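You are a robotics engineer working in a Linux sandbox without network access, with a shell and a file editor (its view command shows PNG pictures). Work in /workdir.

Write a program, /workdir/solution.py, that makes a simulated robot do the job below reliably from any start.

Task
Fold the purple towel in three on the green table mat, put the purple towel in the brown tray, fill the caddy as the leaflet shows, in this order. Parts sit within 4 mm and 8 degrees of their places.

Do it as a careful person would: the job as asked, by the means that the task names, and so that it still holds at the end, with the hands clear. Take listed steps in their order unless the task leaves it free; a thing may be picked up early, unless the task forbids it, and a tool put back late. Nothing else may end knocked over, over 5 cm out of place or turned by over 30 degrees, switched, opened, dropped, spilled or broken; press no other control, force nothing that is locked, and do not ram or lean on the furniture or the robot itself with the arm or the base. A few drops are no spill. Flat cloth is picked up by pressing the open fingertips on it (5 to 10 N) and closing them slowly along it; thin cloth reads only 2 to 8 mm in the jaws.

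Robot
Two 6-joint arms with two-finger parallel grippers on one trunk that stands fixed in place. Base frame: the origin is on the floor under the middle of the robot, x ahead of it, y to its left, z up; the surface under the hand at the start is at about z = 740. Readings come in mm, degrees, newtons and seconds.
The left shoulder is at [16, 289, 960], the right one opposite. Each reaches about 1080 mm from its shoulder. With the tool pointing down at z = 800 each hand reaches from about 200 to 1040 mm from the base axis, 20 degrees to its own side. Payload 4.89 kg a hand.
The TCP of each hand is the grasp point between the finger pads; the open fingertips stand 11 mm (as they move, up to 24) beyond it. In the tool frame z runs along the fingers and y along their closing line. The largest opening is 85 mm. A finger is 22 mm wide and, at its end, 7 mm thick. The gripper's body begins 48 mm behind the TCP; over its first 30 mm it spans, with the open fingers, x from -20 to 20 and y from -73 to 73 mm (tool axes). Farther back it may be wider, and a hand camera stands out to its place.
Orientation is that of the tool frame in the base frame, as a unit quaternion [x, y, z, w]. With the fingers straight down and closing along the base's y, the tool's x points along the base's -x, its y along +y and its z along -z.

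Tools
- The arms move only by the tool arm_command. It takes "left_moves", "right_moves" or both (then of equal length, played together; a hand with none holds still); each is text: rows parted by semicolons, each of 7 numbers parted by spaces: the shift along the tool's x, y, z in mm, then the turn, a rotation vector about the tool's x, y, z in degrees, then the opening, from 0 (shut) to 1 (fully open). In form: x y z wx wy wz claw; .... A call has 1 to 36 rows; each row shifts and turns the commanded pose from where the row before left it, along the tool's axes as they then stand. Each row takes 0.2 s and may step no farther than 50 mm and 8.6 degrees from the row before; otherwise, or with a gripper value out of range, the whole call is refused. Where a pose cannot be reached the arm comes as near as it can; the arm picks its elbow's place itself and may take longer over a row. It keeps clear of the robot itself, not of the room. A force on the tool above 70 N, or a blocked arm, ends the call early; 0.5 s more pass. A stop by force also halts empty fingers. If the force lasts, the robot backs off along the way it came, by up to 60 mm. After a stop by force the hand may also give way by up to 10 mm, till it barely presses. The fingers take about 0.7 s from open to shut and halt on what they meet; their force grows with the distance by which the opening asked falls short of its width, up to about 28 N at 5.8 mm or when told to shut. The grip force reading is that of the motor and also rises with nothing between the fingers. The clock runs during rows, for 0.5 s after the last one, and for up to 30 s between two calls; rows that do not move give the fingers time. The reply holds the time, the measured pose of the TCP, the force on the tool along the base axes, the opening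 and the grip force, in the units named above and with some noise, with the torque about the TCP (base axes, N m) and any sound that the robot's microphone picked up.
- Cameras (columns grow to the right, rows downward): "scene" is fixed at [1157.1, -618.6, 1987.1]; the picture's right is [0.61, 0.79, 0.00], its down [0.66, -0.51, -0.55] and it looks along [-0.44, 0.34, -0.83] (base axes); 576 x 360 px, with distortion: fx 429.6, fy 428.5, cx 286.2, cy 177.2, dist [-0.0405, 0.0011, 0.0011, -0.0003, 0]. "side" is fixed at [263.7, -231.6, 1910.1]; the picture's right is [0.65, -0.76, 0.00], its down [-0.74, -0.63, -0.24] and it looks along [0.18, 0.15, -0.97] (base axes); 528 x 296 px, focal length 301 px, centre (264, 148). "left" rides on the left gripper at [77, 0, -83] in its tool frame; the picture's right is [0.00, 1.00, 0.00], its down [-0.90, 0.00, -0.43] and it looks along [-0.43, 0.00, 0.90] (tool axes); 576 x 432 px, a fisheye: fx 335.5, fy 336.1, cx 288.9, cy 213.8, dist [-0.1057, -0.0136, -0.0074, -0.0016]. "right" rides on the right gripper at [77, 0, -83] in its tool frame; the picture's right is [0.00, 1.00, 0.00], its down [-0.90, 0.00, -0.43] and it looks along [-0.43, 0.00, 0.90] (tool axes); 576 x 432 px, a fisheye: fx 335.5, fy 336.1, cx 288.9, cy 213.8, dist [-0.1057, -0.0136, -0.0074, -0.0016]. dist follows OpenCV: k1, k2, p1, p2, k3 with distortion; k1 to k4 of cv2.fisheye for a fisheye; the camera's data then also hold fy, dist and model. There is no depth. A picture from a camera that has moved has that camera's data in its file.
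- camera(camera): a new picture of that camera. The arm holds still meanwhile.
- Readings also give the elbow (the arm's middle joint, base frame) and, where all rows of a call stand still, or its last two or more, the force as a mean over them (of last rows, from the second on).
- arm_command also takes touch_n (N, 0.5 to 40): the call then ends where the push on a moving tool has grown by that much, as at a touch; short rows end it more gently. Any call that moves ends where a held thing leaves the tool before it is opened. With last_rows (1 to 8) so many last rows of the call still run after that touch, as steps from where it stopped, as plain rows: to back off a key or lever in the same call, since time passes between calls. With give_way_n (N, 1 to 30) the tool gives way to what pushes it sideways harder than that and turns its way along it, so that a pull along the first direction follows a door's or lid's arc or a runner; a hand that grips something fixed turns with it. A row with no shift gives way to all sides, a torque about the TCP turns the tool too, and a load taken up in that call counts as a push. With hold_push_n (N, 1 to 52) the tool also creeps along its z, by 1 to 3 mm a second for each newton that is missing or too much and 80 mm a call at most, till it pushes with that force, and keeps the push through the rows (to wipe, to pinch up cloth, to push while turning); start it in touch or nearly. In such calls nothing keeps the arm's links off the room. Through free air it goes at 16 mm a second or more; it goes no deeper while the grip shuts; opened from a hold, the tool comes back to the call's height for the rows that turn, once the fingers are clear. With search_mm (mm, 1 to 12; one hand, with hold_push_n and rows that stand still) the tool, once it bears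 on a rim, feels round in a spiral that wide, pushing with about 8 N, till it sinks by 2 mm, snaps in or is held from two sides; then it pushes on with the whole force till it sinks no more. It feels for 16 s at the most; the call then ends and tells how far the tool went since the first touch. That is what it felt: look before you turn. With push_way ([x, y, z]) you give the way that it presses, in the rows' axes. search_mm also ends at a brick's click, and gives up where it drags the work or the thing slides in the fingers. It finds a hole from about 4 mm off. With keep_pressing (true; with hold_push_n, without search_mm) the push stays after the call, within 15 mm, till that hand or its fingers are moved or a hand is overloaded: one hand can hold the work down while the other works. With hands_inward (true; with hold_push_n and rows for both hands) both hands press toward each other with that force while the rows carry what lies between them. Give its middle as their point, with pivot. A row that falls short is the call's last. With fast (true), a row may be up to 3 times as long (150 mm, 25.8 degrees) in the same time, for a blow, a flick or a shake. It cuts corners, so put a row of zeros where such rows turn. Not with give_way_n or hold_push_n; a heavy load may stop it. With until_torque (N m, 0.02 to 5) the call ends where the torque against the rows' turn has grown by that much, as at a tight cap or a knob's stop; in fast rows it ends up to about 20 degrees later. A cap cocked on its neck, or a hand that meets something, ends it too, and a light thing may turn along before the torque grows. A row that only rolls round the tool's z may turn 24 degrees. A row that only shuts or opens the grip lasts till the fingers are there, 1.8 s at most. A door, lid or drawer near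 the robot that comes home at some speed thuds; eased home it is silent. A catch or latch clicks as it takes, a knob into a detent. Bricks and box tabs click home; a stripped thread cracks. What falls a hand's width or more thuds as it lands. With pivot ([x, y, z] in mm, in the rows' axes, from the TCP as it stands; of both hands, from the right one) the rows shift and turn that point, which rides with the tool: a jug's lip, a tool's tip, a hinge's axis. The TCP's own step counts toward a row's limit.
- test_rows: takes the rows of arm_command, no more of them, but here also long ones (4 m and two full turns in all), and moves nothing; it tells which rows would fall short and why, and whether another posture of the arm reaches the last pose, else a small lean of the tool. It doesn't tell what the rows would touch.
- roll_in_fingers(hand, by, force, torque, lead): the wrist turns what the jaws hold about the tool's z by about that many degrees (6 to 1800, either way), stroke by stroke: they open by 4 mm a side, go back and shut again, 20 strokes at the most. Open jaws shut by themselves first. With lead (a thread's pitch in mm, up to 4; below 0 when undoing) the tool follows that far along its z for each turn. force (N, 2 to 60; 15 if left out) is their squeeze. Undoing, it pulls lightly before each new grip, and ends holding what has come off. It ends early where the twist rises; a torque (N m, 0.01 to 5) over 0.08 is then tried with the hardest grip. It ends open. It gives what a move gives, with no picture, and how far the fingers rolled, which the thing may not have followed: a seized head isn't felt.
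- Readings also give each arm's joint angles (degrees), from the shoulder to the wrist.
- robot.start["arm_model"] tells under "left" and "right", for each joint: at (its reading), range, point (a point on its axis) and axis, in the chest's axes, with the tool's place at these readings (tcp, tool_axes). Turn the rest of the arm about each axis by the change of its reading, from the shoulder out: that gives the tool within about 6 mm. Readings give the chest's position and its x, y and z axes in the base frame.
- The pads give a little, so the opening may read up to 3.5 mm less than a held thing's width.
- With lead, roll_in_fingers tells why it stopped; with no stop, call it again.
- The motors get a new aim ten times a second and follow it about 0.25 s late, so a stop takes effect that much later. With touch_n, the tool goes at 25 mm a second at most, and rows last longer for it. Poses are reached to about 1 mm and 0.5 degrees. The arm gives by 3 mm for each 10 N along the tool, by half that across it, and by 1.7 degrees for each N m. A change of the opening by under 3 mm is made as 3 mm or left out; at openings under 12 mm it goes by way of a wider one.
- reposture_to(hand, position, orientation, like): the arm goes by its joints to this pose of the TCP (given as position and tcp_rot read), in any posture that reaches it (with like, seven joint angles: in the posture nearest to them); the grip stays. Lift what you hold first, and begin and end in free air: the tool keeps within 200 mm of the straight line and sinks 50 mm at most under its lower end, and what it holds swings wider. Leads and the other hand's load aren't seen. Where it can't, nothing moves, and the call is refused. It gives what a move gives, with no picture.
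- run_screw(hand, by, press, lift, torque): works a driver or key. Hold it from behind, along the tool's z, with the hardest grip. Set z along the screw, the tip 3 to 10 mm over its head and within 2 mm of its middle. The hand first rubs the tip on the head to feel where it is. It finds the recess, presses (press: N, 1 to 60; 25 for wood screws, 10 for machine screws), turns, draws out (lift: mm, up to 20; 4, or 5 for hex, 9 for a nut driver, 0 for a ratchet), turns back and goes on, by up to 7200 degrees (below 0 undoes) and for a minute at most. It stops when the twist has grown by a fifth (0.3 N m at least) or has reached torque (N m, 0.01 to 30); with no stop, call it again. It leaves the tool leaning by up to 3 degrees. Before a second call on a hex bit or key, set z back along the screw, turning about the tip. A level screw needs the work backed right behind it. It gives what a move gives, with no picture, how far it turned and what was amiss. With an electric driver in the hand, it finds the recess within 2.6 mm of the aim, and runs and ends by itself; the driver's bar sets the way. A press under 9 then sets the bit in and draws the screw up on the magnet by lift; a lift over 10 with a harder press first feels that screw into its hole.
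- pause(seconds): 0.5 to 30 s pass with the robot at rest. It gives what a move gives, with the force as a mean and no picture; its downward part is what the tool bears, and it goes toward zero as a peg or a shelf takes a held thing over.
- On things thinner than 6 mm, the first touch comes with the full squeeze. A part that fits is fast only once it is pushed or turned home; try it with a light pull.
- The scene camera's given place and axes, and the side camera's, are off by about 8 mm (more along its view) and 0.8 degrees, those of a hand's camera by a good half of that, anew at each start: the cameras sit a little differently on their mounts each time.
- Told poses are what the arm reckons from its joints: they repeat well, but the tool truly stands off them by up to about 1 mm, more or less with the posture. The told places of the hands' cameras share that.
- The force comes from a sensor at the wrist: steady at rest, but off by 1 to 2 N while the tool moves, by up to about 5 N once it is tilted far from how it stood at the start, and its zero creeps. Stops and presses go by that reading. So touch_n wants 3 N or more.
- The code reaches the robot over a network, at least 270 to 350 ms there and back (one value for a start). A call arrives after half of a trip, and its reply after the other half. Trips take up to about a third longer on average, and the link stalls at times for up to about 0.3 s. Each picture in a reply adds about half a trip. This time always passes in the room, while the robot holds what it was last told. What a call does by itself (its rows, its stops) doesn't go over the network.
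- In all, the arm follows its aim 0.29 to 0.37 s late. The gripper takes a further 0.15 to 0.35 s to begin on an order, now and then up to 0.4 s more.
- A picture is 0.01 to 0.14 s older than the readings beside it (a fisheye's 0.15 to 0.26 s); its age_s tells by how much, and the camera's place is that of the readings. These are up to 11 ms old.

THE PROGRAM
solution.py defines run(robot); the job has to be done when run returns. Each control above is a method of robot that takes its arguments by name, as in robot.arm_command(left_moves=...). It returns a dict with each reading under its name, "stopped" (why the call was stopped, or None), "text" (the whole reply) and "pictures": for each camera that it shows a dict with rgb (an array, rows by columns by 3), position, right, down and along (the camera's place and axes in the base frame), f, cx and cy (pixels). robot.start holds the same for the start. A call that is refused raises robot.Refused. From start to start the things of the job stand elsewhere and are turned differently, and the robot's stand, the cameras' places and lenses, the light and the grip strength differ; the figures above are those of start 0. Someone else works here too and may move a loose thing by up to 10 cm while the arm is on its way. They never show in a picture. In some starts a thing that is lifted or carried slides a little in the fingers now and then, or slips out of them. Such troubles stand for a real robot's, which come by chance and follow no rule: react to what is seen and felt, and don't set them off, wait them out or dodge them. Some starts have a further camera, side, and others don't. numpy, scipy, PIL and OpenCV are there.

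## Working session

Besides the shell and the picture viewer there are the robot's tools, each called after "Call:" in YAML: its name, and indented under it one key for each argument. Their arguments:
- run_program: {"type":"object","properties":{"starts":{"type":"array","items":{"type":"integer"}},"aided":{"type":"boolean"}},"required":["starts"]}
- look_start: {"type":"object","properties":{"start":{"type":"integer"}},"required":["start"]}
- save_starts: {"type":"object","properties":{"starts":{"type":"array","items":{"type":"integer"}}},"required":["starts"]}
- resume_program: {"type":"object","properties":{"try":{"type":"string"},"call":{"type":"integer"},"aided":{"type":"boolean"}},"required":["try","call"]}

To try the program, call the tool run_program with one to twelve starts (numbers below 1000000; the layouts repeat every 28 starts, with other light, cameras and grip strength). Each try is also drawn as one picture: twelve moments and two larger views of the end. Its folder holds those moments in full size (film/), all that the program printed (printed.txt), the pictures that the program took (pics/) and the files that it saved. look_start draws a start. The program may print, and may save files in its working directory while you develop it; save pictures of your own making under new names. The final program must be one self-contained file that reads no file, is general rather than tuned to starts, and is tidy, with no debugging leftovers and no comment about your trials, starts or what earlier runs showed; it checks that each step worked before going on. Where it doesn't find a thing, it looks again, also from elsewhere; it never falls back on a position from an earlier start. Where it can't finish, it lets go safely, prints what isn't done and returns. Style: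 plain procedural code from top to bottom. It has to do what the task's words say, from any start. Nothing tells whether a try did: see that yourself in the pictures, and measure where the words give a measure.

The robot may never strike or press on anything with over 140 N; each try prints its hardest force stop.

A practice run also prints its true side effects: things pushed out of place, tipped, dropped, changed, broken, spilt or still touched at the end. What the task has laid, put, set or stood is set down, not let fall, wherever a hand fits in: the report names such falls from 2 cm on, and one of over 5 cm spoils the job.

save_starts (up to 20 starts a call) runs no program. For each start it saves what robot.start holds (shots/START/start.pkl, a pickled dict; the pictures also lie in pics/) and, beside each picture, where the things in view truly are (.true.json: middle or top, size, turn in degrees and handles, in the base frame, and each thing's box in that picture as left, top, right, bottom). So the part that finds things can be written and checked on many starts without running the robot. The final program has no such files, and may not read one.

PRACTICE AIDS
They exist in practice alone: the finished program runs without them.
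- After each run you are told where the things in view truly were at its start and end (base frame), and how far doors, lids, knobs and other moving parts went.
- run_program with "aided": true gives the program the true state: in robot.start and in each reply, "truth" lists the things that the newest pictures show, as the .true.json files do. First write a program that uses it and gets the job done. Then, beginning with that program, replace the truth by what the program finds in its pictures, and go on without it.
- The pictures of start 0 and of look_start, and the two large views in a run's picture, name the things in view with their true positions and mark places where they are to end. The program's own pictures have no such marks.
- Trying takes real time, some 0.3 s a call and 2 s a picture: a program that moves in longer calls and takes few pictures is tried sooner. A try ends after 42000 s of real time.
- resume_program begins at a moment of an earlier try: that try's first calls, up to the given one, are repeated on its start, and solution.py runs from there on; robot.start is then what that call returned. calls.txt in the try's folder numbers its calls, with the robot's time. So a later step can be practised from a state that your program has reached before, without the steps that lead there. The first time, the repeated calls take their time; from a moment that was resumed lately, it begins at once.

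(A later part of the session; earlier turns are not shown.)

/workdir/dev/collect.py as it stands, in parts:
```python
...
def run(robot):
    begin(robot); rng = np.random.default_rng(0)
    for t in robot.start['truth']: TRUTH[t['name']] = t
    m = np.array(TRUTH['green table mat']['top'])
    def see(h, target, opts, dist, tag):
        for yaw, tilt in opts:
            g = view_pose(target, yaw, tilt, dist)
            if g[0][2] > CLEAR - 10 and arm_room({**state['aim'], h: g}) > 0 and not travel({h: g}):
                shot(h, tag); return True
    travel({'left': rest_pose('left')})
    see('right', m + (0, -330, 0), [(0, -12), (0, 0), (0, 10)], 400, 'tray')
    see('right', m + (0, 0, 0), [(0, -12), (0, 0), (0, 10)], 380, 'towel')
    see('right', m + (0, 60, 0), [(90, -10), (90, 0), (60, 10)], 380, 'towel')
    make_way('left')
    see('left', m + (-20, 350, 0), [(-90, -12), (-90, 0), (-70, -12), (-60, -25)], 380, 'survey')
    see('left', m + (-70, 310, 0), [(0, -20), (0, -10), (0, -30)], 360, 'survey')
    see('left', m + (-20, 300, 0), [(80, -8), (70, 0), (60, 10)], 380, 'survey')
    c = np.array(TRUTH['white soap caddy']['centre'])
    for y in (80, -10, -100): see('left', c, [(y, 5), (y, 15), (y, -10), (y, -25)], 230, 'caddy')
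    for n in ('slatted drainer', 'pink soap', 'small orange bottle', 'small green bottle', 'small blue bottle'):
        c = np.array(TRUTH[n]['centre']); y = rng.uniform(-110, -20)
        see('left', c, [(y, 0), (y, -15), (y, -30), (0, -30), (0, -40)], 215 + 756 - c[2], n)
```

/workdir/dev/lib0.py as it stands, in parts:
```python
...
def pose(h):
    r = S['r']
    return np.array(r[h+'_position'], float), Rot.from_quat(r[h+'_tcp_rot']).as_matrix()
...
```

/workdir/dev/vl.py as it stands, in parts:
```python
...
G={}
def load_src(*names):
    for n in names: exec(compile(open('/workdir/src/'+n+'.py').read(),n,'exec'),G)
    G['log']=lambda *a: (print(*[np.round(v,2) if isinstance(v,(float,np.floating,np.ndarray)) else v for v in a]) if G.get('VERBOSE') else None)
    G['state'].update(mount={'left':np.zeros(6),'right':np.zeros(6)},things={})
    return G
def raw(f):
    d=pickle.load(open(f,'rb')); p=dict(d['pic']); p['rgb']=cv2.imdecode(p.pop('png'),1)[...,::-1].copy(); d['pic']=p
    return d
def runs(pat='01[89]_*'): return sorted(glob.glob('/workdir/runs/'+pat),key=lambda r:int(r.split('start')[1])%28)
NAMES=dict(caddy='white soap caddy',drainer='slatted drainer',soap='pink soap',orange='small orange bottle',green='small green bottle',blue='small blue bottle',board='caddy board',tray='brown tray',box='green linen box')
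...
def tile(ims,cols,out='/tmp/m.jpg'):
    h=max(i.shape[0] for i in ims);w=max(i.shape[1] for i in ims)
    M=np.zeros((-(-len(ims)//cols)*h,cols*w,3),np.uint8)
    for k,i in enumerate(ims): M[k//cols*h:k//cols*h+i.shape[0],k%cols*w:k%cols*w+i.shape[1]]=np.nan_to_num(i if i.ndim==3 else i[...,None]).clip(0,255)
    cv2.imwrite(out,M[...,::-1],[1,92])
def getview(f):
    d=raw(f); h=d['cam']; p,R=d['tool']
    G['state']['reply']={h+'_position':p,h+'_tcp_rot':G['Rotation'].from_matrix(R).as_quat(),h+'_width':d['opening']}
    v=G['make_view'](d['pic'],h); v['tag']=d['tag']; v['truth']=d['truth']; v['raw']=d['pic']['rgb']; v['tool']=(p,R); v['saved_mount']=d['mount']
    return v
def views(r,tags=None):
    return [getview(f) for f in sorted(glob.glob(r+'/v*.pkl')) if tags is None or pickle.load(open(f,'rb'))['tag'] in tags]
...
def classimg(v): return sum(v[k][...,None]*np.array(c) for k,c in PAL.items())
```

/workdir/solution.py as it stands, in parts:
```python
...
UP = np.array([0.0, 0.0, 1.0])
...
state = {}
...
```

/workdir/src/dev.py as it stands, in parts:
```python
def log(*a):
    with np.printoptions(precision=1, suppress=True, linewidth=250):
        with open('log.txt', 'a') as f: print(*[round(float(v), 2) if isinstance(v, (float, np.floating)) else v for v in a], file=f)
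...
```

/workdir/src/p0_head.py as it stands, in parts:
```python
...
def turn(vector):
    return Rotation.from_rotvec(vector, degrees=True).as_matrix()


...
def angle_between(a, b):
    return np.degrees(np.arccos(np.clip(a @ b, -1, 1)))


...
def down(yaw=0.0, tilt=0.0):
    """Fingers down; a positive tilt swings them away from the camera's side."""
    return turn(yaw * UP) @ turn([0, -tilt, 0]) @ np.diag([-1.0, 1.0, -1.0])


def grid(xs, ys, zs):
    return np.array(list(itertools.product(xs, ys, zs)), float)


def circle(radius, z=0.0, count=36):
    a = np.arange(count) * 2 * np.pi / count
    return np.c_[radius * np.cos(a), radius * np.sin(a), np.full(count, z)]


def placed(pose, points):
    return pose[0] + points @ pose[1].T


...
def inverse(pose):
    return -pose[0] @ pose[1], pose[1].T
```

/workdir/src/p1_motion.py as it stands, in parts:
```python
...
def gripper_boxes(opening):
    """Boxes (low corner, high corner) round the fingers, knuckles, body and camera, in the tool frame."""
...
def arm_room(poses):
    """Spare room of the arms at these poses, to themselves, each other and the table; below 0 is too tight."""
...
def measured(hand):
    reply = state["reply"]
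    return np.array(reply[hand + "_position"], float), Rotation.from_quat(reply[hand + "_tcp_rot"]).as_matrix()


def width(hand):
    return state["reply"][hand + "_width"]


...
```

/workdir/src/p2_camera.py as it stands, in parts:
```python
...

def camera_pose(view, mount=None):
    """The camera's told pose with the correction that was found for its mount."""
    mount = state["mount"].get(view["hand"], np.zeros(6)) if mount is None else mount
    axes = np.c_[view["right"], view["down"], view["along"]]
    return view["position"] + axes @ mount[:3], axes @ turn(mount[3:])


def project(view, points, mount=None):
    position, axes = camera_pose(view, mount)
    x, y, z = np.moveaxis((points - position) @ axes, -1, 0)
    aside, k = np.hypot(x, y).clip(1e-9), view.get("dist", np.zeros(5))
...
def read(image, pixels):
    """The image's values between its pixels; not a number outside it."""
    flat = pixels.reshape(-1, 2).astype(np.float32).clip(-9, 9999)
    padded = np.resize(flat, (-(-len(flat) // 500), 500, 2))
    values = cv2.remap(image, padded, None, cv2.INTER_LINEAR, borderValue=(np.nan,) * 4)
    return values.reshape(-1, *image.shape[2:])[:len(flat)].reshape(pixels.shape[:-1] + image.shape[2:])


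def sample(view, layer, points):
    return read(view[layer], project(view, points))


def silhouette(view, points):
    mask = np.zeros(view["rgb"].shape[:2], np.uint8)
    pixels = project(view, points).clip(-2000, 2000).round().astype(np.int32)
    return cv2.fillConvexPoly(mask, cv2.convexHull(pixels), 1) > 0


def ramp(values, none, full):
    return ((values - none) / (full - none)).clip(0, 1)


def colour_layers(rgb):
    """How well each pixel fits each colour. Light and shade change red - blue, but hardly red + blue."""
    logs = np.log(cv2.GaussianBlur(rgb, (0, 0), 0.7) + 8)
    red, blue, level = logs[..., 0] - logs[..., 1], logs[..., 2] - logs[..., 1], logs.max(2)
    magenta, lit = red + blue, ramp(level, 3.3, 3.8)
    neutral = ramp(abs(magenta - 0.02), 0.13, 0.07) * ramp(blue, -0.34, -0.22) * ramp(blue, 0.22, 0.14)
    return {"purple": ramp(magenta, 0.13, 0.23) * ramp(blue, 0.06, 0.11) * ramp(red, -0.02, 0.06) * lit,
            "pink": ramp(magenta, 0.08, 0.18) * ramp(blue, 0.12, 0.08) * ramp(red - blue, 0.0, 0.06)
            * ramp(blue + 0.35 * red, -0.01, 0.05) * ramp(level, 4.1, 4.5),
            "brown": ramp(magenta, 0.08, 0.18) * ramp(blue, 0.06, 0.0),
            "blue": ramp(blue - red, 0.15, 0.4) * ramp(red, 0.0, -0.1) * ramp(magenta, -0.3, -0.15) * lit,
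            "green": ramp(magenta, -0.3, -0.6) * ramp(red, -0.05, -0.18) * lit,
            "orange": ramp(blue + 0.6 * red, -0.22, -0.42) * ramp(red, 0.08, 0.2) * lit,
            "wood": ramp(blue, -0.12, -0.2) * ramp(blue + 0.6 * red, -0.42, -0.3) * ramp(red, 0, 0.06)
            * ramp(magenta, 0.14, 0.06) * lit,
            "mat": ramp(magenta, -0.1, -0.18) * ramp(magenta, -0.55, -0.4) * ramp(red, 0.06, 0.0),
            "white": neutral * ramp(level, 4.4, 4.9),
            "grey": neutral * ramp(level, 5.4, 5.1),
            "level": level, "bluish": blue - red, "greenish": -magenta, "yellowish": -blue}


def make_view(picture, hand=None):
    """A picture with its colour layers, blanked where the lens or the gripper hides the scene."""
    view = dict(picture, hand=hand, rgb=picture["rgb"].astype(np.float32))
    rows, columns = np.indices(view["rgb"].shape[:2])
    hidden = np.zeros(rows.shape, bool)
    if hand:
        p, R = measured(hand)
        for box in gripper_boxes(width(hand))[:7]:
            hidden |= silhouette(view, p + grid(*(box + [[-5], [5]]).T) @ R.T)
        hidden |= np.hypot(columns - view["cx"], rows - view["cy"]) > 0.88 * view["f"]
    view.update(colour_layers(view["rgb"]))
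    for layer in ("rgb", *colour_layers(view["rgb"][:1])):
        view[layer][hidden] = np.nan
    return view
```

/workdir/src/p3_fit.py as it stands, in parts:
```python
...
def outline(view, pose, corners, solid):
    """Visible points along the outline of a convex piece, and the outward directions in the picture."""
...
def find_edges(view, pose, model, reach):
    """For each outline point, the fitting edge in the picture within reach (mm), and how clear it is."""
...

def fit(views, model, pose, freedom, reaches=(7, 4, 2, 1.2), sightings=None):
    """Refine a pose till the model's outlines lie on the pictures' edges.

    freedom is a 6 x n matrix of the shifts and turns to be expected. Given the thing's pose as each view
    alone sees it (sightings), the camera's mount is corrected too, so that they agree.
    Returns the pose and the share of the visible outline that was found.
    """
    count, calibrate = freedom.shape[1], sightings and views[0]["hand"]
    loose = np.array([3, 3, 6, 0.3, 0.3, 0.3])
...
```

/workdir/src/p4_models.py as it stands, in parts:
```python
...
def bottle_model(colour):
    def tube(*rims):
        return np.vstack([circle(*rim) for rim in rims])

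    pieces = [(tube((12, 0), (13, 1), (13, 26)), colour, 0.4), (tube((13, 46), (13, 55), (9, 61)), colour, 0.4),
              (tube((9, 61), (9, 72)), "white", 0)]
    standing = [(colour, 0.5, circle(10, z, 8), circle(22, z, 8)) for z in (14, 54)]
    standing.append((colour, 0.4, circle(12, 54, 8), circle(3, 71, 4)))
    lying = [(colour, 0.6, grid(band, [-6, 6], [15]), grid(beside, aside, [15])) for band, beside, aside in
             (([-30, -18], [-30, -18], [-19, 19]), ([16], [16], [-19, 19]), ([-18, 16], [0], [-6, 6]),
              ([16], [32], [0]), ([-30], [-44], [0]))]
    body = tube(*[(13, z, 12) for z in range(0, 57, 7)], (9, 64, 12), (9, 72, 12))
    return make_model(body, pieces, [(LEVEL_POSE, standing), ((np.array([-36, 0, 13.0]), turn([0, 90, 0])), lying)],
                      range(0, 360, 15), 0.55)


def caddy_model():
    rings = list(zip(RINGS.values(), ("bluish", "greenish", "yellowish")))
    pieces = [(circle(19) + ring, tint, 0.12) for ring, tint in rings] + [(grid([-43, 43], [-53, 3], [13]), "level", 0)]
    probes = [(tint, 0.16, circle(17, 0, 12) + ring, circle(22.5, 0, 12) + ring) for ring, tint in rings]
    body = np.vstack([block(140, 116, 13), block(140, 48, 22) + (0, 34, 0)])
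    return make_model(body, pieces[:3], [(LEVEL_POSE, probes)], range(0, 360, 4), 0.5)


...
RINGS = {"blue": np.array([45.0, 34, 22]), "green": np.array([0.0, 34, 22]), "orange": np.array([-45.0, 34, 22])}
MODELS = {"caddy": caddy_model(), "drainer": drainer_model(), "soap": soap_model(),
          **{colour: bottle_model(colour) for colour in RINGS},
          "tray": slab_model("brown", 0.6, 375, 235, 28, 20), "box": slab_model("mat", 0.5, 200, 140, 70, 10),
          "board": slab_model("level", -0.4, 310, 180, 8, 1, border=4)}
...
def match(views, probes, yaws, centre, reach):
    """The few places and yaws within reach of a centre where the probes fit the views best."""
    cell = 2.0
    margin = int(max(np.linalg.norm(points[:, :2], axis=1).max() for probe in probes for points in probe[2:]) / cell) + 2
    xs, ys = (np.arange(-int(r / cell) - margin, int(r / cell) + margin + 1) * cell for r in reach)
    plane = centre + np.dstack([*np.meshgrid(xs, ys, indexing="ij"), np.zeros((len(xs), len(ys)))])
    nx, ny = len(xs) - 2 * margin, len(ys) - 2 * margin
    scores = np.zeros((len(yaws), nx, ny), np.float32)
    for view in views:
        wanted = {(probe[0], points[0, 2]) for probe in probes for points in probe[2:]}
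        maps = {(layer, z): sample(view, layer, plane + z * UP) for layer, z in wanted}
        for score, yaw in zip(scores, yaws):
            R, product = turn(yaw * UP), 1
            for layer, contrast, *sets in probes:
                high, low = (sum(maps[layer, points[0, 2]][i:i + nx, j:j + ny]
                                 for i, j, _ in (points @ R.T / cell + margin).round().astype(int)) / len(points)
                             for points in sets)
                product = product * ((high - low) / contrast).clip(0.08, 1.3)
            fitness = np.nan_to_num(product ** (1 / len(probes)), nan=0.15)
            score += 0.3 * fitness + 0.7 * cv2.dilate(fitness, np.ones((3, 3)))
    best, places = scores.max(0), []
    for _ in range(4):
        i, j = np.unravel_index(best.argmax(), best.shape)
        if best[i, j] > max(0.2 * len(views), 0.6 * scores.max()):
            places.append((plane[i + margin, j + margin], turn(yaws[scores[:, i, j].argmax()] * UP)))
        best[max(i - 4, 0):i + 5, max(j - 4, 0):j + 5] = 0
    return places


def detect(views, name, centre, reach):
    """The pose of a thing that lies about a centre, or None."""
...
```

```bash
cd /workdir && python3 - <<'E'
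s=open('src/p3_fit.py').read()
i=s.index('def fit(')
s=s[:i]+'''def fit(views, model, pose, freedom, reaches=(7, 4, 2, 1.2), tune_mount=False):
    """Refine a pose till the model's outlines lie on the pictures' edges.

    freedom is a 6 x n matrix of the shifts and turns to be expected. With tune_mount the camera's mount is
    corrected too, so that the views agree. Returns the pose and the share of the outline that was found.
    """
    hand, count = views[0]["hand"], freedom.shape[1]
    values = np.zeros(count + 6 * tune_mount)
    first_mount = state["mount"][hand]

    def apply(values):
        if tune_mount:
            state["mount"][hand] = first_mount + values[count:] * (0.1, 0.1, 0.1, 0.15, 0.15, 0.15)
        change = freedom @ values[:count]
        return pose[0] + change[:3], turn(change[3:]) @ pose[1]

    def misses(values):
        moved = apply(values)
        return np.concatenate([((project(view, placed(moved, e[:, :3])) - e[:, 3:5]) * e[:, 5:7]).sum(1)
                               for view, e in zip(views, edges)])

    for reach in reaches:
        edges = [find_edges(view, apply(values), model, reach) for view in views]
        clarity, seen = np.vstack(edges)[:, 7:].T
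        miss = misses(values)
        slopes = np.array([misses(values + 0.01 * step) - miss for step in np.eye(len(values))]).T / 0.01
        change = np.zeros(len(values))
        for scale in np.geomspace(2 * reach, 0.4 + 0.15 * reach, 8):
            weighted = slopes.T * clarity ** 2 / (1 + ((miss + slopes @ change) / scale) ** 2) ** 1.5
            change = -np.linalg.solve(weighted @ slopes + np.eye(len(values)), weighted @ miss + values)
        values = values + change
    found = (abs(misses(values)) < 1.3) & (clarity > 0.25)
    return apply(values), found.sum() / max(seen.sum(), 0.25 * len(seen))
'''
open('src/p3_fit.py','w').write(s)
s=open('src/p2_camera.py').read()
s=s.replace('''def camera_pose(view, mount=None):
    """The camera's told pose with the correction that was found for its mount."""
    mount = state["mount"].get(view["hand"], np.zeros(6)) if mount is None else mount
    axes = np.c_[view["right"], view["down"], view["along"]]
    return view["position"] + axes @ mount[:3], axes @ turn(mount[3:])


def project(view, points, mount=None):
    position, axes = camera_pose(view, mount)
''','''def camera_pose(view):
    """The camera's told pose, corrected for its mount by a shift and by a turn about the fingertips."""
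    mount, fingertips = state["mount"].get(view["hand"], np.zeros(6)), np.array([0, 29.0, 118.0])
    told = np.c_[view["right"], view["down"], view["along"]]
    axes = told @ turn(mount[3:])
    return view["position"] + told @ (mount[:3] + fingertips) - axes @ fingertips, axes


def project(view, points):
    position, axes = camera_pose(view)
''')
s=s.replace('''def make_view(picture, hand=None):''','''def make_view(picture, hand=None, blank=True):''').replace("    if hand:\n","    if hand and blank:\n")
open('src/p2_camera.py','w').write(s)
E
cat >> src/p4_models.py <<'E'


def calibrate(hand, picture):
    """Correct the told place of a hand's camera by where it sees its own open fingertips."""
    view, (p, R), half = make_view(picture, hand, blank=False), measured(hand), width(hand) / 2
    profile = [(11, -3), (11, 8.3), (10, 9.3), (-10, 9.3), (-11, 8.3), (-11, -16)]
    pads = [np.array([(x, side * y, z) for x, z in profile for y in (half, half + 6.5)]) for side in (1, -1)]
    model = {"pieces": [(pad, "level", -0.4) for pad in pads], "solid": np.array([[-0.5, 0, 0.86, 7.5]])}
    points, outward = map(np.vstack, zip(*(outline(view, (p, R), pad, model["solid"]) for pad in pads)))
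    axes = camera_pose(view)[1]
    shifts = grid(range(-12, 13), range(-12, 13), range(-20, 21, 2)) @ axes.T
    pixels = project(view, placed((p, R), points) + shifts[:, None])
    contrast = read(view["level"], pixels + 3 * outward) - read(view["level"], pixels - 3 * outward)
    shift = shifts[contrast.clip(-0.5, 0.8).mean(1).argmax()]
    (seen, _), share = fit([view], model, (p + shift, R), np.eye(6, 3) * 3, (1.5, 0.8, 0.5))
    if share > state["mount proof"][hand]:
        state["mount proof"][hand] = share
        state["mount"][hand] = state["mount"][hand] + np.r_[(p - seen) @ axes, 0, 0, 0]
    log("calibrate", hand, share, state["mount"][hand])  #DEV
E
cat > /tmp/c.py <<'E'
import sys,time,json; sys.path.insert(0,'/workdir/dev')
from vl import *
globals().update(load_src('p0_head','p1_motion','p2_camera','p3_fit','p4_models'))
cal=pickle.load(open('/tmp/cal2.pkl','rb'))
E=[]
for r in runs():
    M=[];Q=[]
    for f in sorted(glob.glob(r+'/v*.pkl'))[:7]:
        d=raw(f); getview(f); h=d['cam']; state['mount'][h]=np.zeros(6); state['mount proof']={h:0}
        calibrate(h,d['pic']); M.append(state['mount'][h][:3]); Q.append(state['mount proof'][h])
    M=np.array(M); m=cal[r][0]; F=np.array([0,29,118.]); ref=m[:3]+turn(m[3:])@F-F
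    print(r[-8:],np.round(Q,2).tolist(),'R',np.ptp(M[:3],axis=0),'L',np.ptp(M[3:],axis=0),np.median(M[3:],0)-ref); E.append(np.median(M[3:],0)-ref)
print(np.mean(E,0),np.std(E,0))
E
OMP_NUM_THREADS=1 python3 /tmp/c.py
```

```text
_start28 [0.8, 0.76, 0.83, 0.85, 0.78, 0.85, 0.65] R [0.4 1.2 2.6] L [0.6 1.4 1.9] [ 0.1  0.8 -0.5]
_start57 [0.72, 0.77, 0.83, 0.72, 0.62, 0.85, 0.7] R [0.3 0.4 0.3] L [0.3 0.6 0.9] [-0.6  0.8  0.2]
_start86 [0.85, 0.72, 0.81, 0.79, 0.7, 0.81, 0.64] R [0.6 0.1 0.6] L [0.2 1.  1.3] [-0.5  1.4 -1.4]
start115 [0.64, 0.79, 0.81, 0.83, 0.78, 0.87, 0.78] R [0.3 1.  1.7] L [0.4 0.7 0.5] [-0.1  0.8 -0.8]
start144 [0.72, 0.74, 0.83, 0.83, 0.72, 0.79, 0.72] R [0.5 0.1 0.5] L [0.3 0.2 0.6] [ 0.1  0.1 -0.5]
start173 [0.72, 0.74, 0.81, 0.83, 0.62, 0.74, 0.81] R [0.2 0.4 0.2] L [0.5 0.8 2.1] [ 0.1  0.5 -0.7]
start202 [0.72, 0.81, 0.81, 0.83, 0.77, 0.77, 0.74] R [0.3 0.2 0.6] L [0.6 0.5 2.2] [-0.2  0.5 -0.8]
start231 [0.72, 0.78, 0.8, 0.83, 0.8, 0.83, 0.7] R [0.7 0.1 0.4] L [0.6 1.7 2.5] [-0.1  0.8 -0.7]
start260 [0.76, 0.83, 0.83, 0.85, 0.78, 0.8, 0.63] R [0.3 0.2 0.8] L [0.2 1.5 2.2] [-0.2  1.1 -1.5]
start289 [0.74, 0.83, 0.83, 0.83, 0.79, 0.85, 0.79] R [0.3 0.2 0.3] L [0.2 0.3 0.7] [-0.3  1.  -1.7]
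start318 [0.81, 0.77, 0.77, 0.79, 0.72, 0.79, 0.68] R [0.5 0.3 0.1] L [0.3 1.3 2.3] [-0.3  1.3 -1.1]
start347 [0.8, 0.78, 0.83, 0.81, 0.72, 0.81, 0.68] R [0.5 0.7 0.6] L [0.7 1.3 2.3] [-0.2  0.9 -0.9]
_start12 [0.78, 0.74, 0.83, 0.81, 0.68, 0.55, 0.79] R [0.3 0.3 0.3] L [0.5 0.2 0.4] [-0.5  1.2 -1.2]
_start27 [0.74, 0.74, 0.8, 0.85, 0.72, 0.76, 0.85] R [0.6 0.9 1.1] L [0.4 0.4 0.5] [ 0.1  0.6 -0.4]
[-0.2  0.8 -0.9] [0.2 0.3 0.5]
```

```bash
cd /workdir && python3 - <<'E'
s=open('src/p4_models.py').read()
s=s.replace("[(11, -3), (11, 8.3), (10, 9.3), (-10, 9.3), (-11, 8.3), (-11, -16)]","[(11, -2), (11, 9.4), (10, 10.4), (-10, 10.4), (-11, 9.4), (-11, -15)]").replace("0.86, 7.5]","0.86, 6.6]")
s=s.replace('''product = product * ((high - low) / contrast).clip(0.08, 1.3)
            fitness = np.nan_to_num(product ** (1 / len(probes)), nan=0.15)''','''product = product * cv2.patchNaNs((high - low) / contrast, 0.16).clip(0.08, 1.3)
            fitness = product ** (1 / len(probes))''')
open('src/p4_models.py','w').write(s)
E
cat >> dev/vl.py <<'E'
def calib(r,n=7):
    G['state']['mount']={'left':np.zeros(6),'right':np.zeros(6)}; G['state']['mount proof']={'left':0,'right':0}
    for f in sorted(glob.glob(r+'/v*.pkl'))[:n]:
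        d=raw(f); getview(f)
        if d['opening']>84 and G['state']['mount proof'][d['cam']]<0.79: G['calibrate'](d['cam'],d['pic'])
def overlay(v,pose,model,half=60,size=300,base=None,reach=1.2):
    c=G['project'](v,G['placed'](pose,model['body'].mean(0))).round(); S=size/(2*half+1)
    im=cv2.resize(cv2.getRectSubPix(v['raw'] if base is None else np.nan_to_num(base).clip(0,255).astype(np.uint8),(2*half+1,)*2,tuple(map(float,c.clip(0,575)))),(size,size),interpolation=cv2.INTER_CUBIC)
    e=G['find_edges'](v,pose,model,reach); P=G['project'](v,G['placed'](pose,e[:,:3])); ok=(abs(((P-e[:,3:5])*e[:,5:7]).sum(1))<1.3)&(e[:,7]>.25)
    for p,o,s in zip(P,ok,e[:,8]):
        q=(p-c+half+.5)*S; cv2.circle(im,(int(q[0]),int(q[1])),1,(0,255,255) if o else (255,0,0) if s else (0,0,0),-1)
    return im
E
cat > dev/tv1.py <<'E'
import sys,time; sys.path.insert(0,'/workdir/dev')
from vl import *
globals().update(load_src('p0_head','p1_motion','p2_camera','p3_fit','p4_models'))
MID=dict(caddy=11,drainer=8,soap=9.5,orange=36,green=36,blue=36,board=4,tray=14,box=35)
def one(r):
    out=[];ims=[]
    calib(r)
    V=views(r,['survey']); T=V[-1]['truth']; m=np.array(T['green table mat']['top'])
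    for n in sys.argv[2].split(','):
        W=views(r,['tray']) if n=='tray' else V
        pose=detect(W,n,m+(0,-370,0),(150,150)) if n=='tray' else detect(V,n,m+(0,380,0),(300,250))
        if NAMES[n] not in T: out.append(n+' notruth'); continue
        t=T[NAMES[n]]
        F=[(np.linalg.norm(placed(f[0],MID[n]*UP)-t['centre']),f[1]) for f in state['last']]
        if len(sys.argv)>3 and n==sys.argv[3] and F:
            ps=state['last'][np.argmin([f[0] for f in F])][0]; h={'tray':220,'board':170,'box':130,'caddy':80}.get(n,35)
            v=W[runs(sys.argv[1]).index(r)%len(W)]; ims+=[overlay(v,ps,MODELS[n],h),overlay(v,ps,MODELS[n],h,base=classimg(v))]
        wrong=max([q for e,q in F if e>9],default=0)
        if pose is None: out.append('%s NONE %s'%(n,np.round(sorted(F)[:1],2).tolist())); continue
        if n=='caddy': pose,q=fit(V+views(r,['caddy']),MODELS[n],pose,np.diag([10,10,6,6,6,10.]),(4,2,1.2),True)
        e=placed(pose,MID[n]*UP)-t['centre']; dt=angle_between(pose[1][:,2],UP)-t['tilt']
        bad=np.hypot(*e[:2])>2.5+3*(n in('tray','box')) or abs(e[2])>4.5 or abs(dt)>6
        out.append('%s%s %.1f %+.1f t%+.0f q%.0f/%.0f'%('***'*int(bad),n[:3],np.hypot(*e[:2]),e[2],dt,100*max(q for e,q in F),100*wrong))
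    return r.split('start')[1].rjust(4)+' '+'|'.join(out),ims
from multiprocessing import Pool
cv2.setNumThreads(1)
I=[]
with Pool(2) as P:
    for s,i in P.imap(one,runs(sys.argv[1])): print(s); I+=i
if I: tile(I[:18],6)
E
export OMP_NUM_THREADS=1; time python3 dev/tv1.py '01[89]_*' caddy,drainer,soap,orange,board,box,tray orange
```

```text
  28 caddy NONE [[120.9, 0.28]]|drainer NONE [[12.74, 0.58]]|soap NONE [[1.8, 0.42]]|orange NONE [[4.88, 0.25]]|***boa 3.8 +0.7 t+0 q42/26|box NONE [[398.92, 0.23]]|tra 1.3 -1.7 t+0 q95/0
  57 caddy NONE [[125.29, 0.35]]|dra 0.8 -3.2 t+0 q83/76|soa 0.5 +4.4 t+5 q75/0|orange NONE [[3.43, 0.48]]|boa 1.6 -1.1 t+0 q54/19|box NONE [[393.81, 0.19]]|tra 5.0 -1.2 t+0 q83/55
  86 cad 0.6 +1.5 t+0 q100/29|dra 2.3 +2.0 t-0 q93/79|***soa 2.8 -4.6 t+6 q76/0|orange NONE [[0.59, 0.54]]|boa 1.1 -1.6 t+0 q67/42|box NONE [[396.73, 0.28]]|***tra 6.2 -0.1 t+0 q84/0
 115 cad 0.6 +0.3 t+0 q86/27|dra 0.8 -1.1 t+2 q90/65|***soa 3.3 -2.9 t+14 q91/0|orange NONE [[1.03, 0.46]]|boa 1.1 -2.4 t+0 q72/55|box NONE [[394.02, 0.29]]|tra 2.0 -1.2 t+0 q95/54
 144 cad 0.6 -0.3 t+0 q84/0|dra 0.1 -0.4 t+0 q91/80|soa 0.2 -1.4 t+1 q85/0|orange NONE [[1.56, 0.47]]|boa 0.1 -2.4 t+0 q64/38|box NONE [[342.04, 0.04]]|tra 0.7 -0.5 t+0 q100/0
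 173 cad 0.8 +0.0 t+1 q77/27|dra 1.6 -4.3 t+4 q90/68|soa 0.7 +0.1 t+1 q92/0|orange NONE [[1.01, 0.47]]|boa 0.2 -2.9 t+0 q87/65|box NONE [[258.6, 0.15]]|tra 3.8 -0.4 t+0 q97/0
 202 cad 0.9 -0.0 t+1 q100/26|dra 0.7 +0.9 t+0 q94/72|soa 1.3 +0.6 t+2 q71/0|orange NONE [[2.27, 0.45]]|boa 1.5 -1.7 t+0 q73/62|box NONE [[381.03, 0.22]]|tra 4.4 -0.6 t+0 q86/0
 231 caddy NONE [[203.71, 0.26]]|dra 2.1 -4.2 t+2 q75/68|***soa 0.9 -2.5 t+7 q77/0|orange NONE [[4.25, 0.45]]|***boa 33.4 -2.7 t+0 q65/65|box NONE [[396.51, 0.09]]|tra 3.9 -1.6 t+0 q95/0
 260 caddy NONE [[107.6, 0.24]]|***dra 3.8 -2.1 t-0 q80/74|soap NONE [[94.49, 0.12]]|***ora 1.8 -6.5 t+1 q88/53|boa 0.7 -3.0 t+0 q81/58|box 3.9 -0.1 t+0 q81/8|tra 2.3 -1.3 t+0 q76/44
 289 cad 0.3 +0.5 t+0 q100/27|dra 2.1 -0.6 t-2 q87/75|soa 0.6 -1.1 t-3 q93/0|orange NONE [[1.28, 0.41]]|boa 0.6 -2.2 t+0 q66/48|box NONE [[400.38, 0.18]]|***tra 62.4 -0.5 t+0 q48/48
 318 cad 0.7 +1.2 t+1 q99/34|dra 0.7 +0.1 t-0 q88/65|***soa 1.7 -2.7 t+7 q79/0|ora 0.5 +0.5 t-5 q89/50|boa 0.7 -2.4 t+0 q74/56|box NONE [[254.26, 0.1]]|tra 1.1 -1.3 t+0 q93/0
 347 cad 0.5 +0.3 t+0 q100/24|***dra 1.3 -5.3 t+4 q88/68|soa 0.4 +0.4 t+2 q86/0|orange NONE [[2.34, 0.39]]|boa 1.3 -2.2 t+0 q68/53|box NONE [[383.57, 0.11]]|tra 0.6 -0.9 t+0 q92/0
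  12 caddy NONE [[126.68, 0.24]]|dra 1.9 -4.4 t-0 q87/77|soap NONE [[1.42, 0.47]]|orange NONE [[3.48, 0.48]]|boa 1.1 -2.9 t+0 q64/55|box NONE [[378.76, 0.24]]|tra 1.3 -1.4 t+0 q97/0
  27 cad 1.3 +0.3 t+0 q95/45|dra 1.0 +0.0 t+1 q90/61|soa 1.3 +0.6 t+1 q77/0|orange NONE [[3.04, 0.49]]|boa 1.6 -1.5 t+0 q65/42|box NONE [[380.14, 0.21]]|tra 2.0 -0.9 t+0 q98/35
real	0m46.486s
user	1m25.464s
sys	0m1.836s
```

View /tmp/m.jpg

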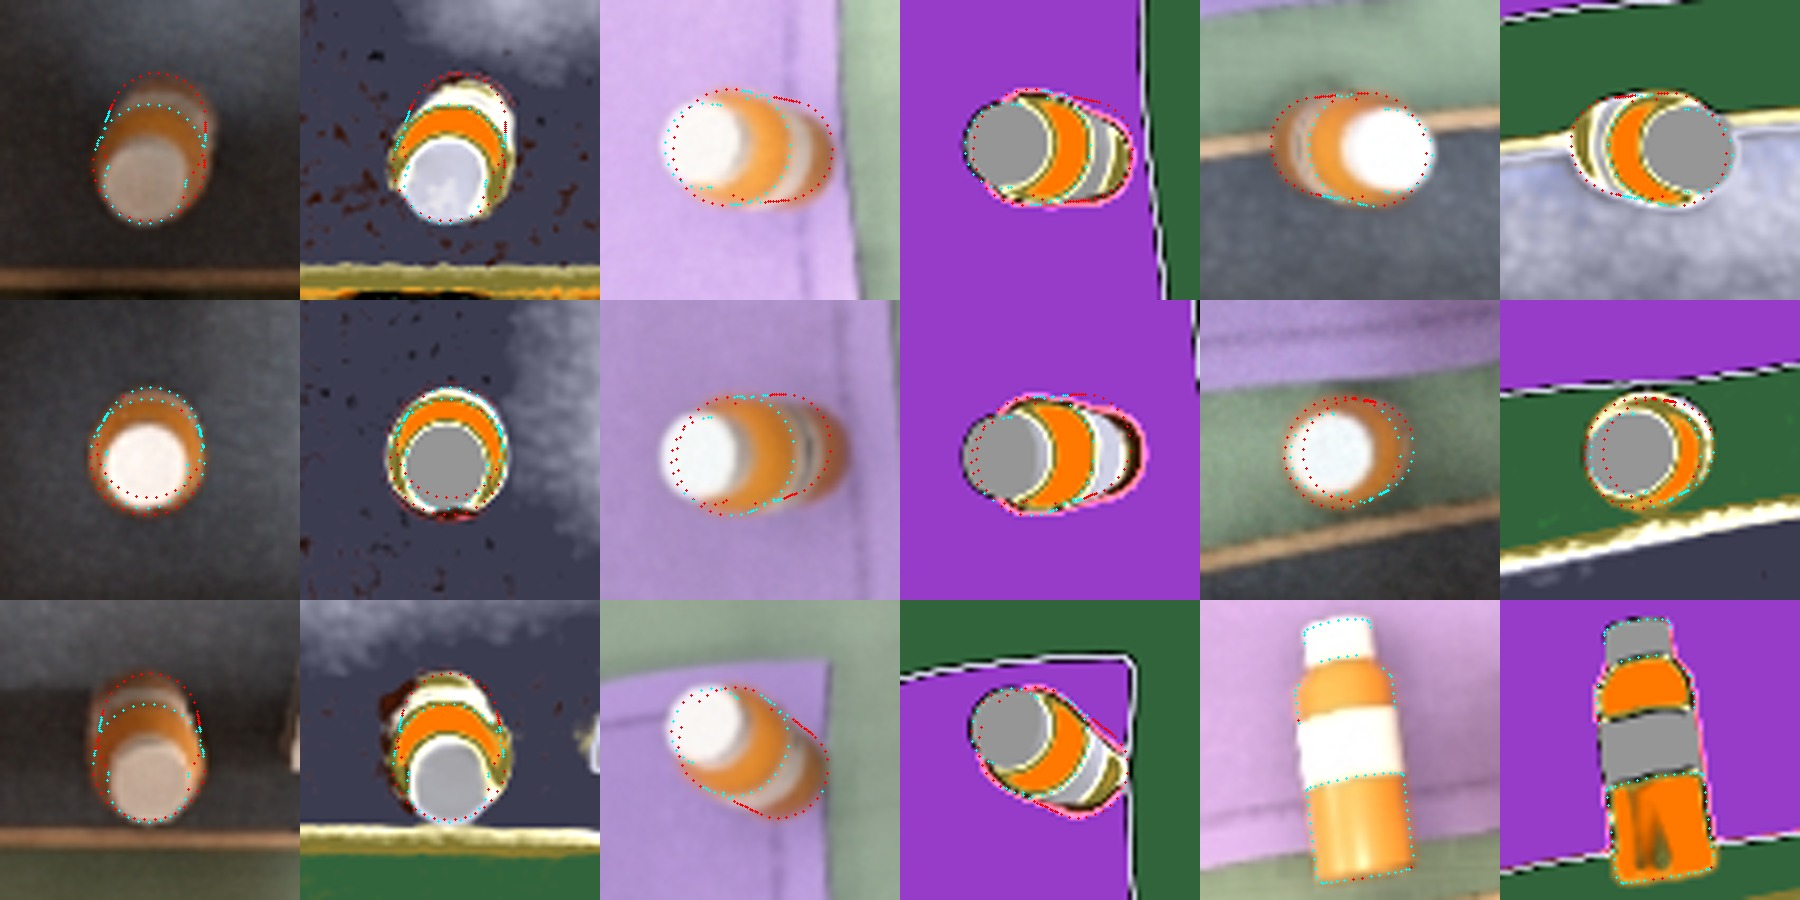

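```bash
cd /workdir && python3 - <<'E'
s=open('src/p4_models.py').read()
s=s.replace('''    pieces = [(tube((12, 0), (13, 1), (13, 26)), colour, 0.4), (tube((13, 46), (13, 55), (9, 61)), colour, 0.4),
              (tube((9, 61), (9, 72)), "white", 0)]''','''    pieces = [(tube((12, 0), (13, 1), (13, 26)), TINTS[colour], 0.16),
              (tube((13, 46), (13, 55), (9, 61)), TINTS[colour], 0.16), (tube((9, 61), (9, 72)), "level", 0)]''')
s=s.replace('''list(zip(RINGS.values(), ("bluish", "greenish", "yellowish")))''','''[(RINGS[colour], TINTS[colour]) for colour in RINGS]''')
s=s.replace('''MODELS = {''','''TINTS = {"blue": "bluish", "green": "greenish", "orange": "yellowish"}
MODELS = {''')
open('src/p4_models.py','w').write(s)
E
cat > /tmp/c.py <<'E'
import sys,time,json; sys.path.insert(0,'/workdir/dev')
from vl import *
globals().update(load_src('p0_head','p1_motion','p2_camera','p3_fit','p4_models'))
ims=[]
for r in [runs()[i] for i in (0,8,12)]:
    calib(r)
    for v in views(r,['survey']):
        t=v['truth'][NAMES['caddy']]; pose=(np.array(t['centre'])-11*UP,turn(t['yaw']*UP))
        pose,q=fit([v],MODELS['caddy'],pose,np.diag([6,6,5,7,7,8]))
        print(r[-3:],q,[(float(np.mean(sample(v,l,placed(pose,a)))-np.mean(sample(v,l,placed(pose,b))))).__round__(2) for l,c,a,b in MODELS['caddy']['patterns'][0][1]])
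        ims.append(overlay(v,pose,MODELS['caddy'],80))
    v=views(r,['survey'])[0]; t=v['truth'][NAMES['box']]; pose=(np.array(t['centre'])-35*UP,turn((t['yaw']+90)*UP)); ims.append(overlay(v,pose,MODELS['box'],130))
for i in (1,2,6,9,8,7):
    r=runs()[i]; calib(r); v=views(r,['tray'])[0]; t=v['truth'][NAMES['tray']]; pose=(np.array(t['centre'])-14*UP,turn((t['yaw']+90)*UP)); ims+=[overlay(v,pose,MODELS['tray'],200)]+[overlay(v,pose,MODELS['tray'],200,base=classimg(v))]*(i==9)
tile(ims,6)
E
OMP_NUM_THREADS=1 python3 /tmp/c.py
```

```text
t28 1.0 [nan, nan, 0.29]
t28 0.6808510638297872 [nan, nan, nan]
t28 1.0 [0.34, 0.45, 0.29]
260 1.0 [nan, 0.53, 0.32]
260 0.0 [nan, nan, nan]
260 1.0 [0.27, 0.53, nan]
t12 0.9906542056074766 [0.19, 0.38, nan]
t12 0.9411764705882353 [nan, nan, nan]
```

View /tmp/m.jpg

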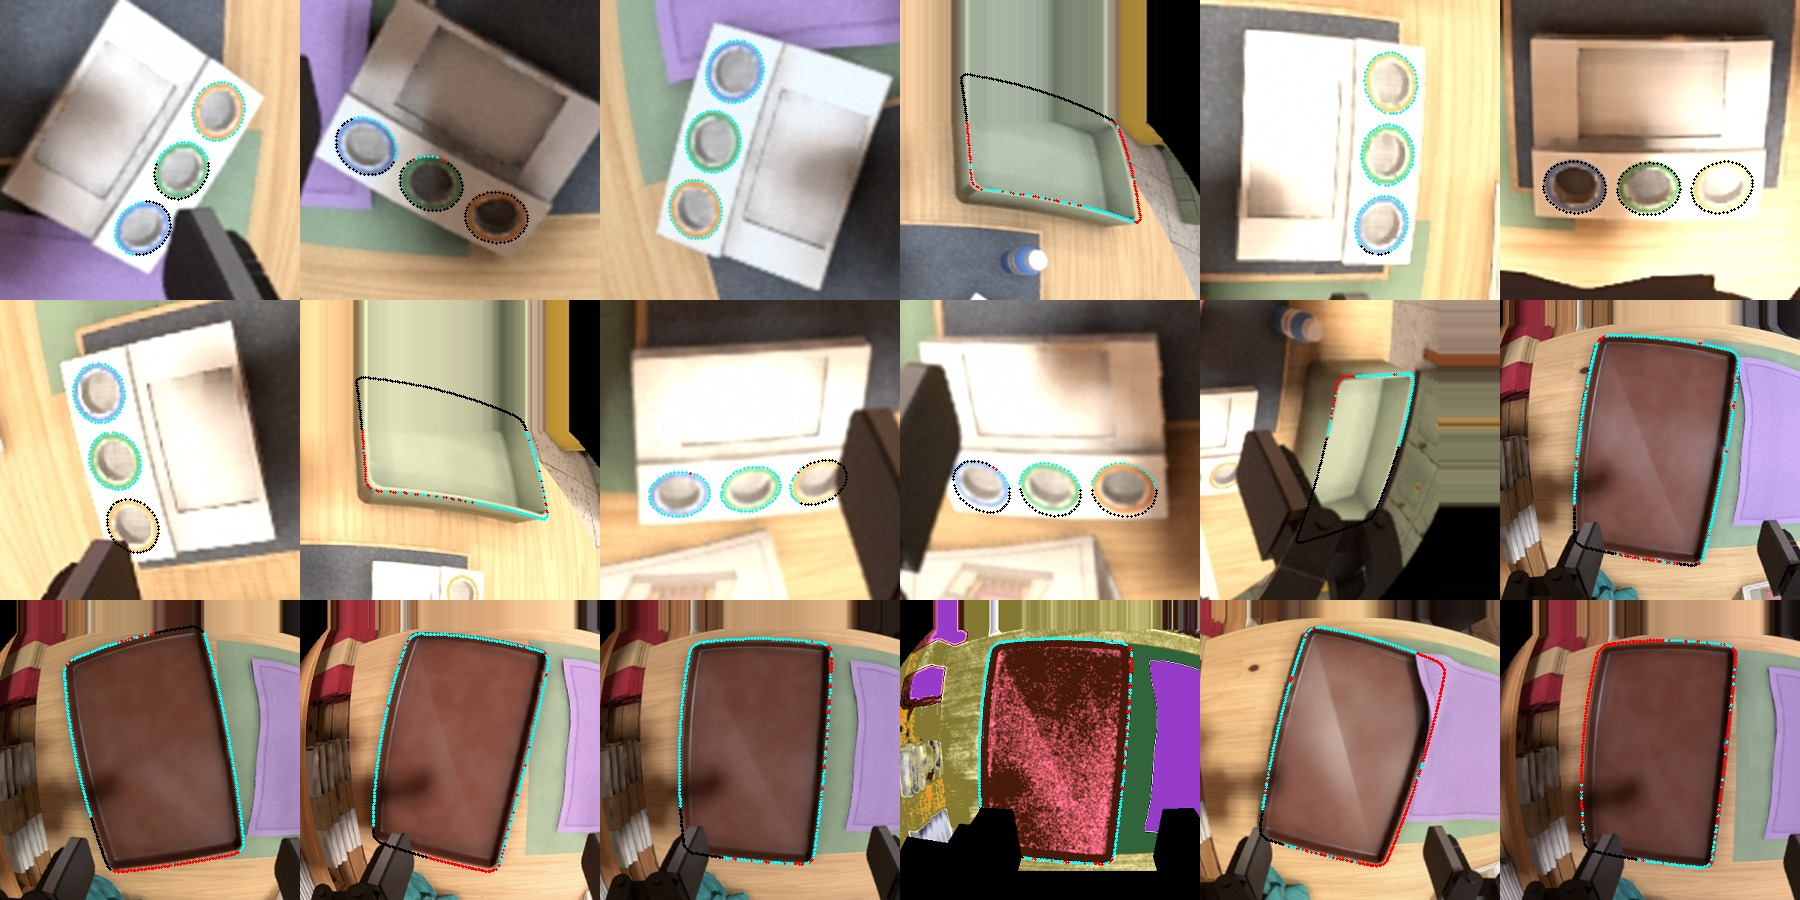

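```bash
cd /workdir && python3 - <<'E'
s=open('src/p2_camera.py').read()
s=s.replace('''        for box in gripper_boxes(width(hand))[:7]:
            hidden |= silhouette(view, p + grid(*(box + [[-5], [5]]).T) @ R.T)''','''        for box in [*gripper_boxes(width(hand))[:6], np.array([(-20, -22, -70), (20, 22, -48)])]:
            hidden |= silhouette(view, placed(measured(hand), grid(*(box + [[-1], [1]]).T)))''').replace("        p, R = measured(hand)\n","")
s=s.replace('''ramp(red, 0.06, 0.0),
''','''ramp(red, 0.06, 0.0) * ramp(level, 5.57, 5.54),
''')
open('src/p2_camera.py','w').write(s)
E
cat dev/e7.py; cat > /tmp/c.py <<'E'
import sys,time,json; sys.path.insert(0,'/workdir/dev')
from vl import *
globals().update(load_src('p0_head','p1_motion','p2_camera','p3_fit','p4_models'))
state['base']={'left':np.array([60,420,960.]),'right':np.array([60,-420,960.])}
def gap(pose,op,pts):
    l=placed(inverse(pose),pts); b=gripper_boxes(op); d=np.maximum(b[:,0,None]-l,l-b[:,1,None])
    return (np.linalg.norm(d.clip(0),axis=2)+d.max(2).clip(None,0)).min()
for s in range(28):
    T={}
    for f in glob.glob('/workdir/shots/%d/pics/*.true.json'%s): T.update({t['name']:t for t in json.load(open(f))['things']})
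    m=np.array(T['green table mat']['top'])
    if 'brown tray' not in T: T['brown tray']=dict(centre=m+(0,-380,14),yaw=-90)
    t=T[NAMES['caddy']]; cad=placed((np.array(t['centre'])-11*UP,turn(t['yaw']*UP)),MODELS['caddy']['body'])
    t=T[NAMES['tray']]; tr=placed((np.array(t['centre'])-14*UP,turn((t['yaw']+90)*UP)),MODELS['tray']['body']); tr=tr[tr[:,2]>767]
    S=np.arange(0,150,5)
    def first(f): return next((int(x) for x in S if f(x)),None)
    def room(sh,lean=0,z=768,y=-203): return arm_room({h:(np.array([m[0]+x,m[1]+y+sh,z]),turn([-lean,0,0])@down()) for h,x in (('left',-134),('right',120))})
    a=first(lambda sh: min(room(sh),room(sh+20,5,850))>0); a2=first(lambda sh: min(room(sh),room(sh+20,5,850))>-15)
    b=first(lambda sh: min(gap((np.array([m[0]+x,m[1]-203+sh,768]),down()),34,tr) for x in(-134,120))>8)
    c=[first(lambda sh: gap((np.array([m[0]+120,m[1]+50+sh+12,782]),turn([-l,0,0])@down()),20,cad)<4) for l in(30,20,10)]
    near=cad[cad[:,0]<m[0]+155]
    lf=[first(lambda sh: room(sh,-l,775,-223+182)>0) for l in (30,20)]
    g=first(lambda sh: gap((np.array([m[0]+128,m[1]+196-sh,768]),down()),34,cad)>4)
    print(s,m[:2],'min: arms',a,a2,'tray',b,'leftland',lf,'| max: release',c,'crease',int(near[:,1].min()-m[1]-75),'| predrag',g)
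E
OMP_NUM_THREADS=1 python3 /tmp/c.py
```

```text
import pickle,re
def line(h,q,Q,n=36):
    p,R=pose(h); v=Rot.from_matrix(R.T@Q).as_rotvec()
    return [(p+(np.array(q)-p)*s,R@Rot.from_rotvec(v*s).as_matrix(),1) for s in np.arange(1,n+1)/n]
def run(robot):
    begin(robot); rng=np.random.default_rng(0); out=[]
    def lean(m):
        a=rng.uniform(0,6.28); return Rot.from_rotvec(np.array([np.cos(a),np.sin(a),0])*rng.uniform(0,m),degrees=True).as_matrix()
    def test(P):
        r=robot.test_rows(**{h+'_moves':rows_of(h,p) for h,p in P.items()}); out.append((P,r['text']))
    go(left=[((450,330,900),down(),1)],right=[((450,-330,900),down(),1)]); go(left=[(None,)])
    for i in range(120):
        h=['left','right'][i%2]; s=1 if h=='left' else -1
        test({h:line(h,(rng.uniform(130,280),s*rng.uniform(130,620),rng.uniform(760,1050) if i%3==0 else rng.uniform(760,880)),lean(50 if i%4<2 else 5)@down(rng.uniform(-120,120)))})
    go(left=[((330,-150,850),down(),1)],right=[((590,-150,850),down(),1)]); go(left=[(None,)])
    for i in range(80):
        x=rng.uniform(270,480); y=rng.uniform(-520,-380); z=rng.uniform(765,900); L=rx(rng.uniform(-10,40))
        test({'left':line('left',(x,y,z),L@lean(15)@down()),'right':line('right',(x+rng.uniform(220,260),y,z),L@lean(15)@down())})
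    pickle.dump(out,open('probe.pkl','wb'))
0 [ 505. -160.] min: arms 0 0 tray 5 leftland [0, 0] | max: release [110, 110, 110] crease 113 | predrag 25
1 [ 605. -260.] min: arms 70 70 tray 20 leftland [40, 0] | max: release [110, 115, 110] crease 97 | predrag 40
2 [ 605. -160.] min: arms 0 0 tray 5 leftland [0, 0] | max: release [135, 135, 135] crease 138 | predrag 20
3 [ 505. -260.] min: arms 25 25 tray 10 leftland [0, 0] | max: release [110, 115, 110] crease 114 | predrag 45
4 [ 455. -110.] min: arms 0 0 tray 0 leftland [0, 0] | max: release [145, None, None] crease 129 | predrag 0
5 [ 405. -210.] min: arms 55 0 tray 0 leftland [45, 0] | max: release [None, None, None] crease 207 | predrag 0
6 [ 605. -210.] min: arms 20 20 tray 0 leftland [0, 0] | max: release [None, None, None] crease 191 | predrag 0
7 [ 555. -160.] min: arms 0 0 tray 0 leftland [0, 0] | max: release [None, None, None] crease 195 | predrag 0
8 [ 555. -160.] min: arms 0 0 tray 85 leftland [0, 0] | max: release [None, None, None] crease 183 | predrag 0
9 [ 505. -260.] min: arms 25 25 tray 0 leftland [0, 0] | max: release [None, None, 145] crease 144 | predrag 0
10 [ 555. -160.] min: arms 0 0 tray 0 leftland [0, 0] | max: release [None, None, None] crease 211 | predrag 0
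11 [ 555. -160.] min: arms 0 0 tray 0 leftland [0, 0] | max: release [None, None, None] crease 175 | predrag 0
12 [ 555. -110.] min: arms 0 0 tray 10 leftland [0, 0] | max: release [None, None, None] crease 177 | predrag 0
13 [ 505. -210.] min: arms 0 0 tray 10 leftland [0, 0] | max: release [None, None, None] crease 213 | predrag 0
14 [ 405. -160.] min: arms 5 0 tray 0 leftland [0, 0] | max: release [None, None, None] crease 195 | predrag 0
15 [ 405. -160.] min: arms 5 0 tray 15 leftland [0, 0] | max: release [None, None, None] crease 200 | predrag 0
16 [ 555. -110.] min: arms 0 0 tray 0 leftland [0, 0] | max: release [110, 110, 105] crease 112 | predrag 40
17 [555. -60.] min: arms 0 0 tray 15 leftland [0, 0] | max: release [None, None, None] crease 155 | predrag 0
18 [ 455. -110.] min: arms 0 0 tray 15 leftland [0, 0] | max: release [None, None, None] crease 140 | predrag 0
19 [ 605. -210.] min: arms 20 20 tray 0 leftland [0, 0] | max: release [None, None, None] crease 155 | predrag 0
20 [ 505. -210.] min: arms 0 0 tray 0 leftland [0, 0] | max: release [100, 100, 100] crease 106 | predrag 50
21 [ 555. -160.] min: arms 0 0 tray 0 leftland [0, 0] | max: release [None, None, None] crease 181 | predrag 0
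22 [ 555. -110.] min: arms 0 0 tray 0 leftland [0, 0] | max: release [None, None, None] crease 200 | predrag 0
23 [ 555. -210.] min: arms 0 0 tray 100 leftland [0, 0] | max: release [None, None, None] crease 145 | predrag 0
24 [ 555. -110.] min: arms 0 0 tray 0 leftland [0, 0] | max: release [95, 95, 90] crease 99 | predrag 55
25 [ 405. -160.] min: arms 5 0 tray 0 leftland [0, 0] | max: release [None, None, None] crease 156 | predrag 0
26 [ 455. -260.] min: arms 10 10 tray 0 leftland [0, 0] | max: release [115, 115, 115] crease 122 | predrag 30
27 [ 405. -110.] min: arms 0 0 tray 0 leftland [0, 0] | max: release [None, None, None] crease 136 | predrag 0
```

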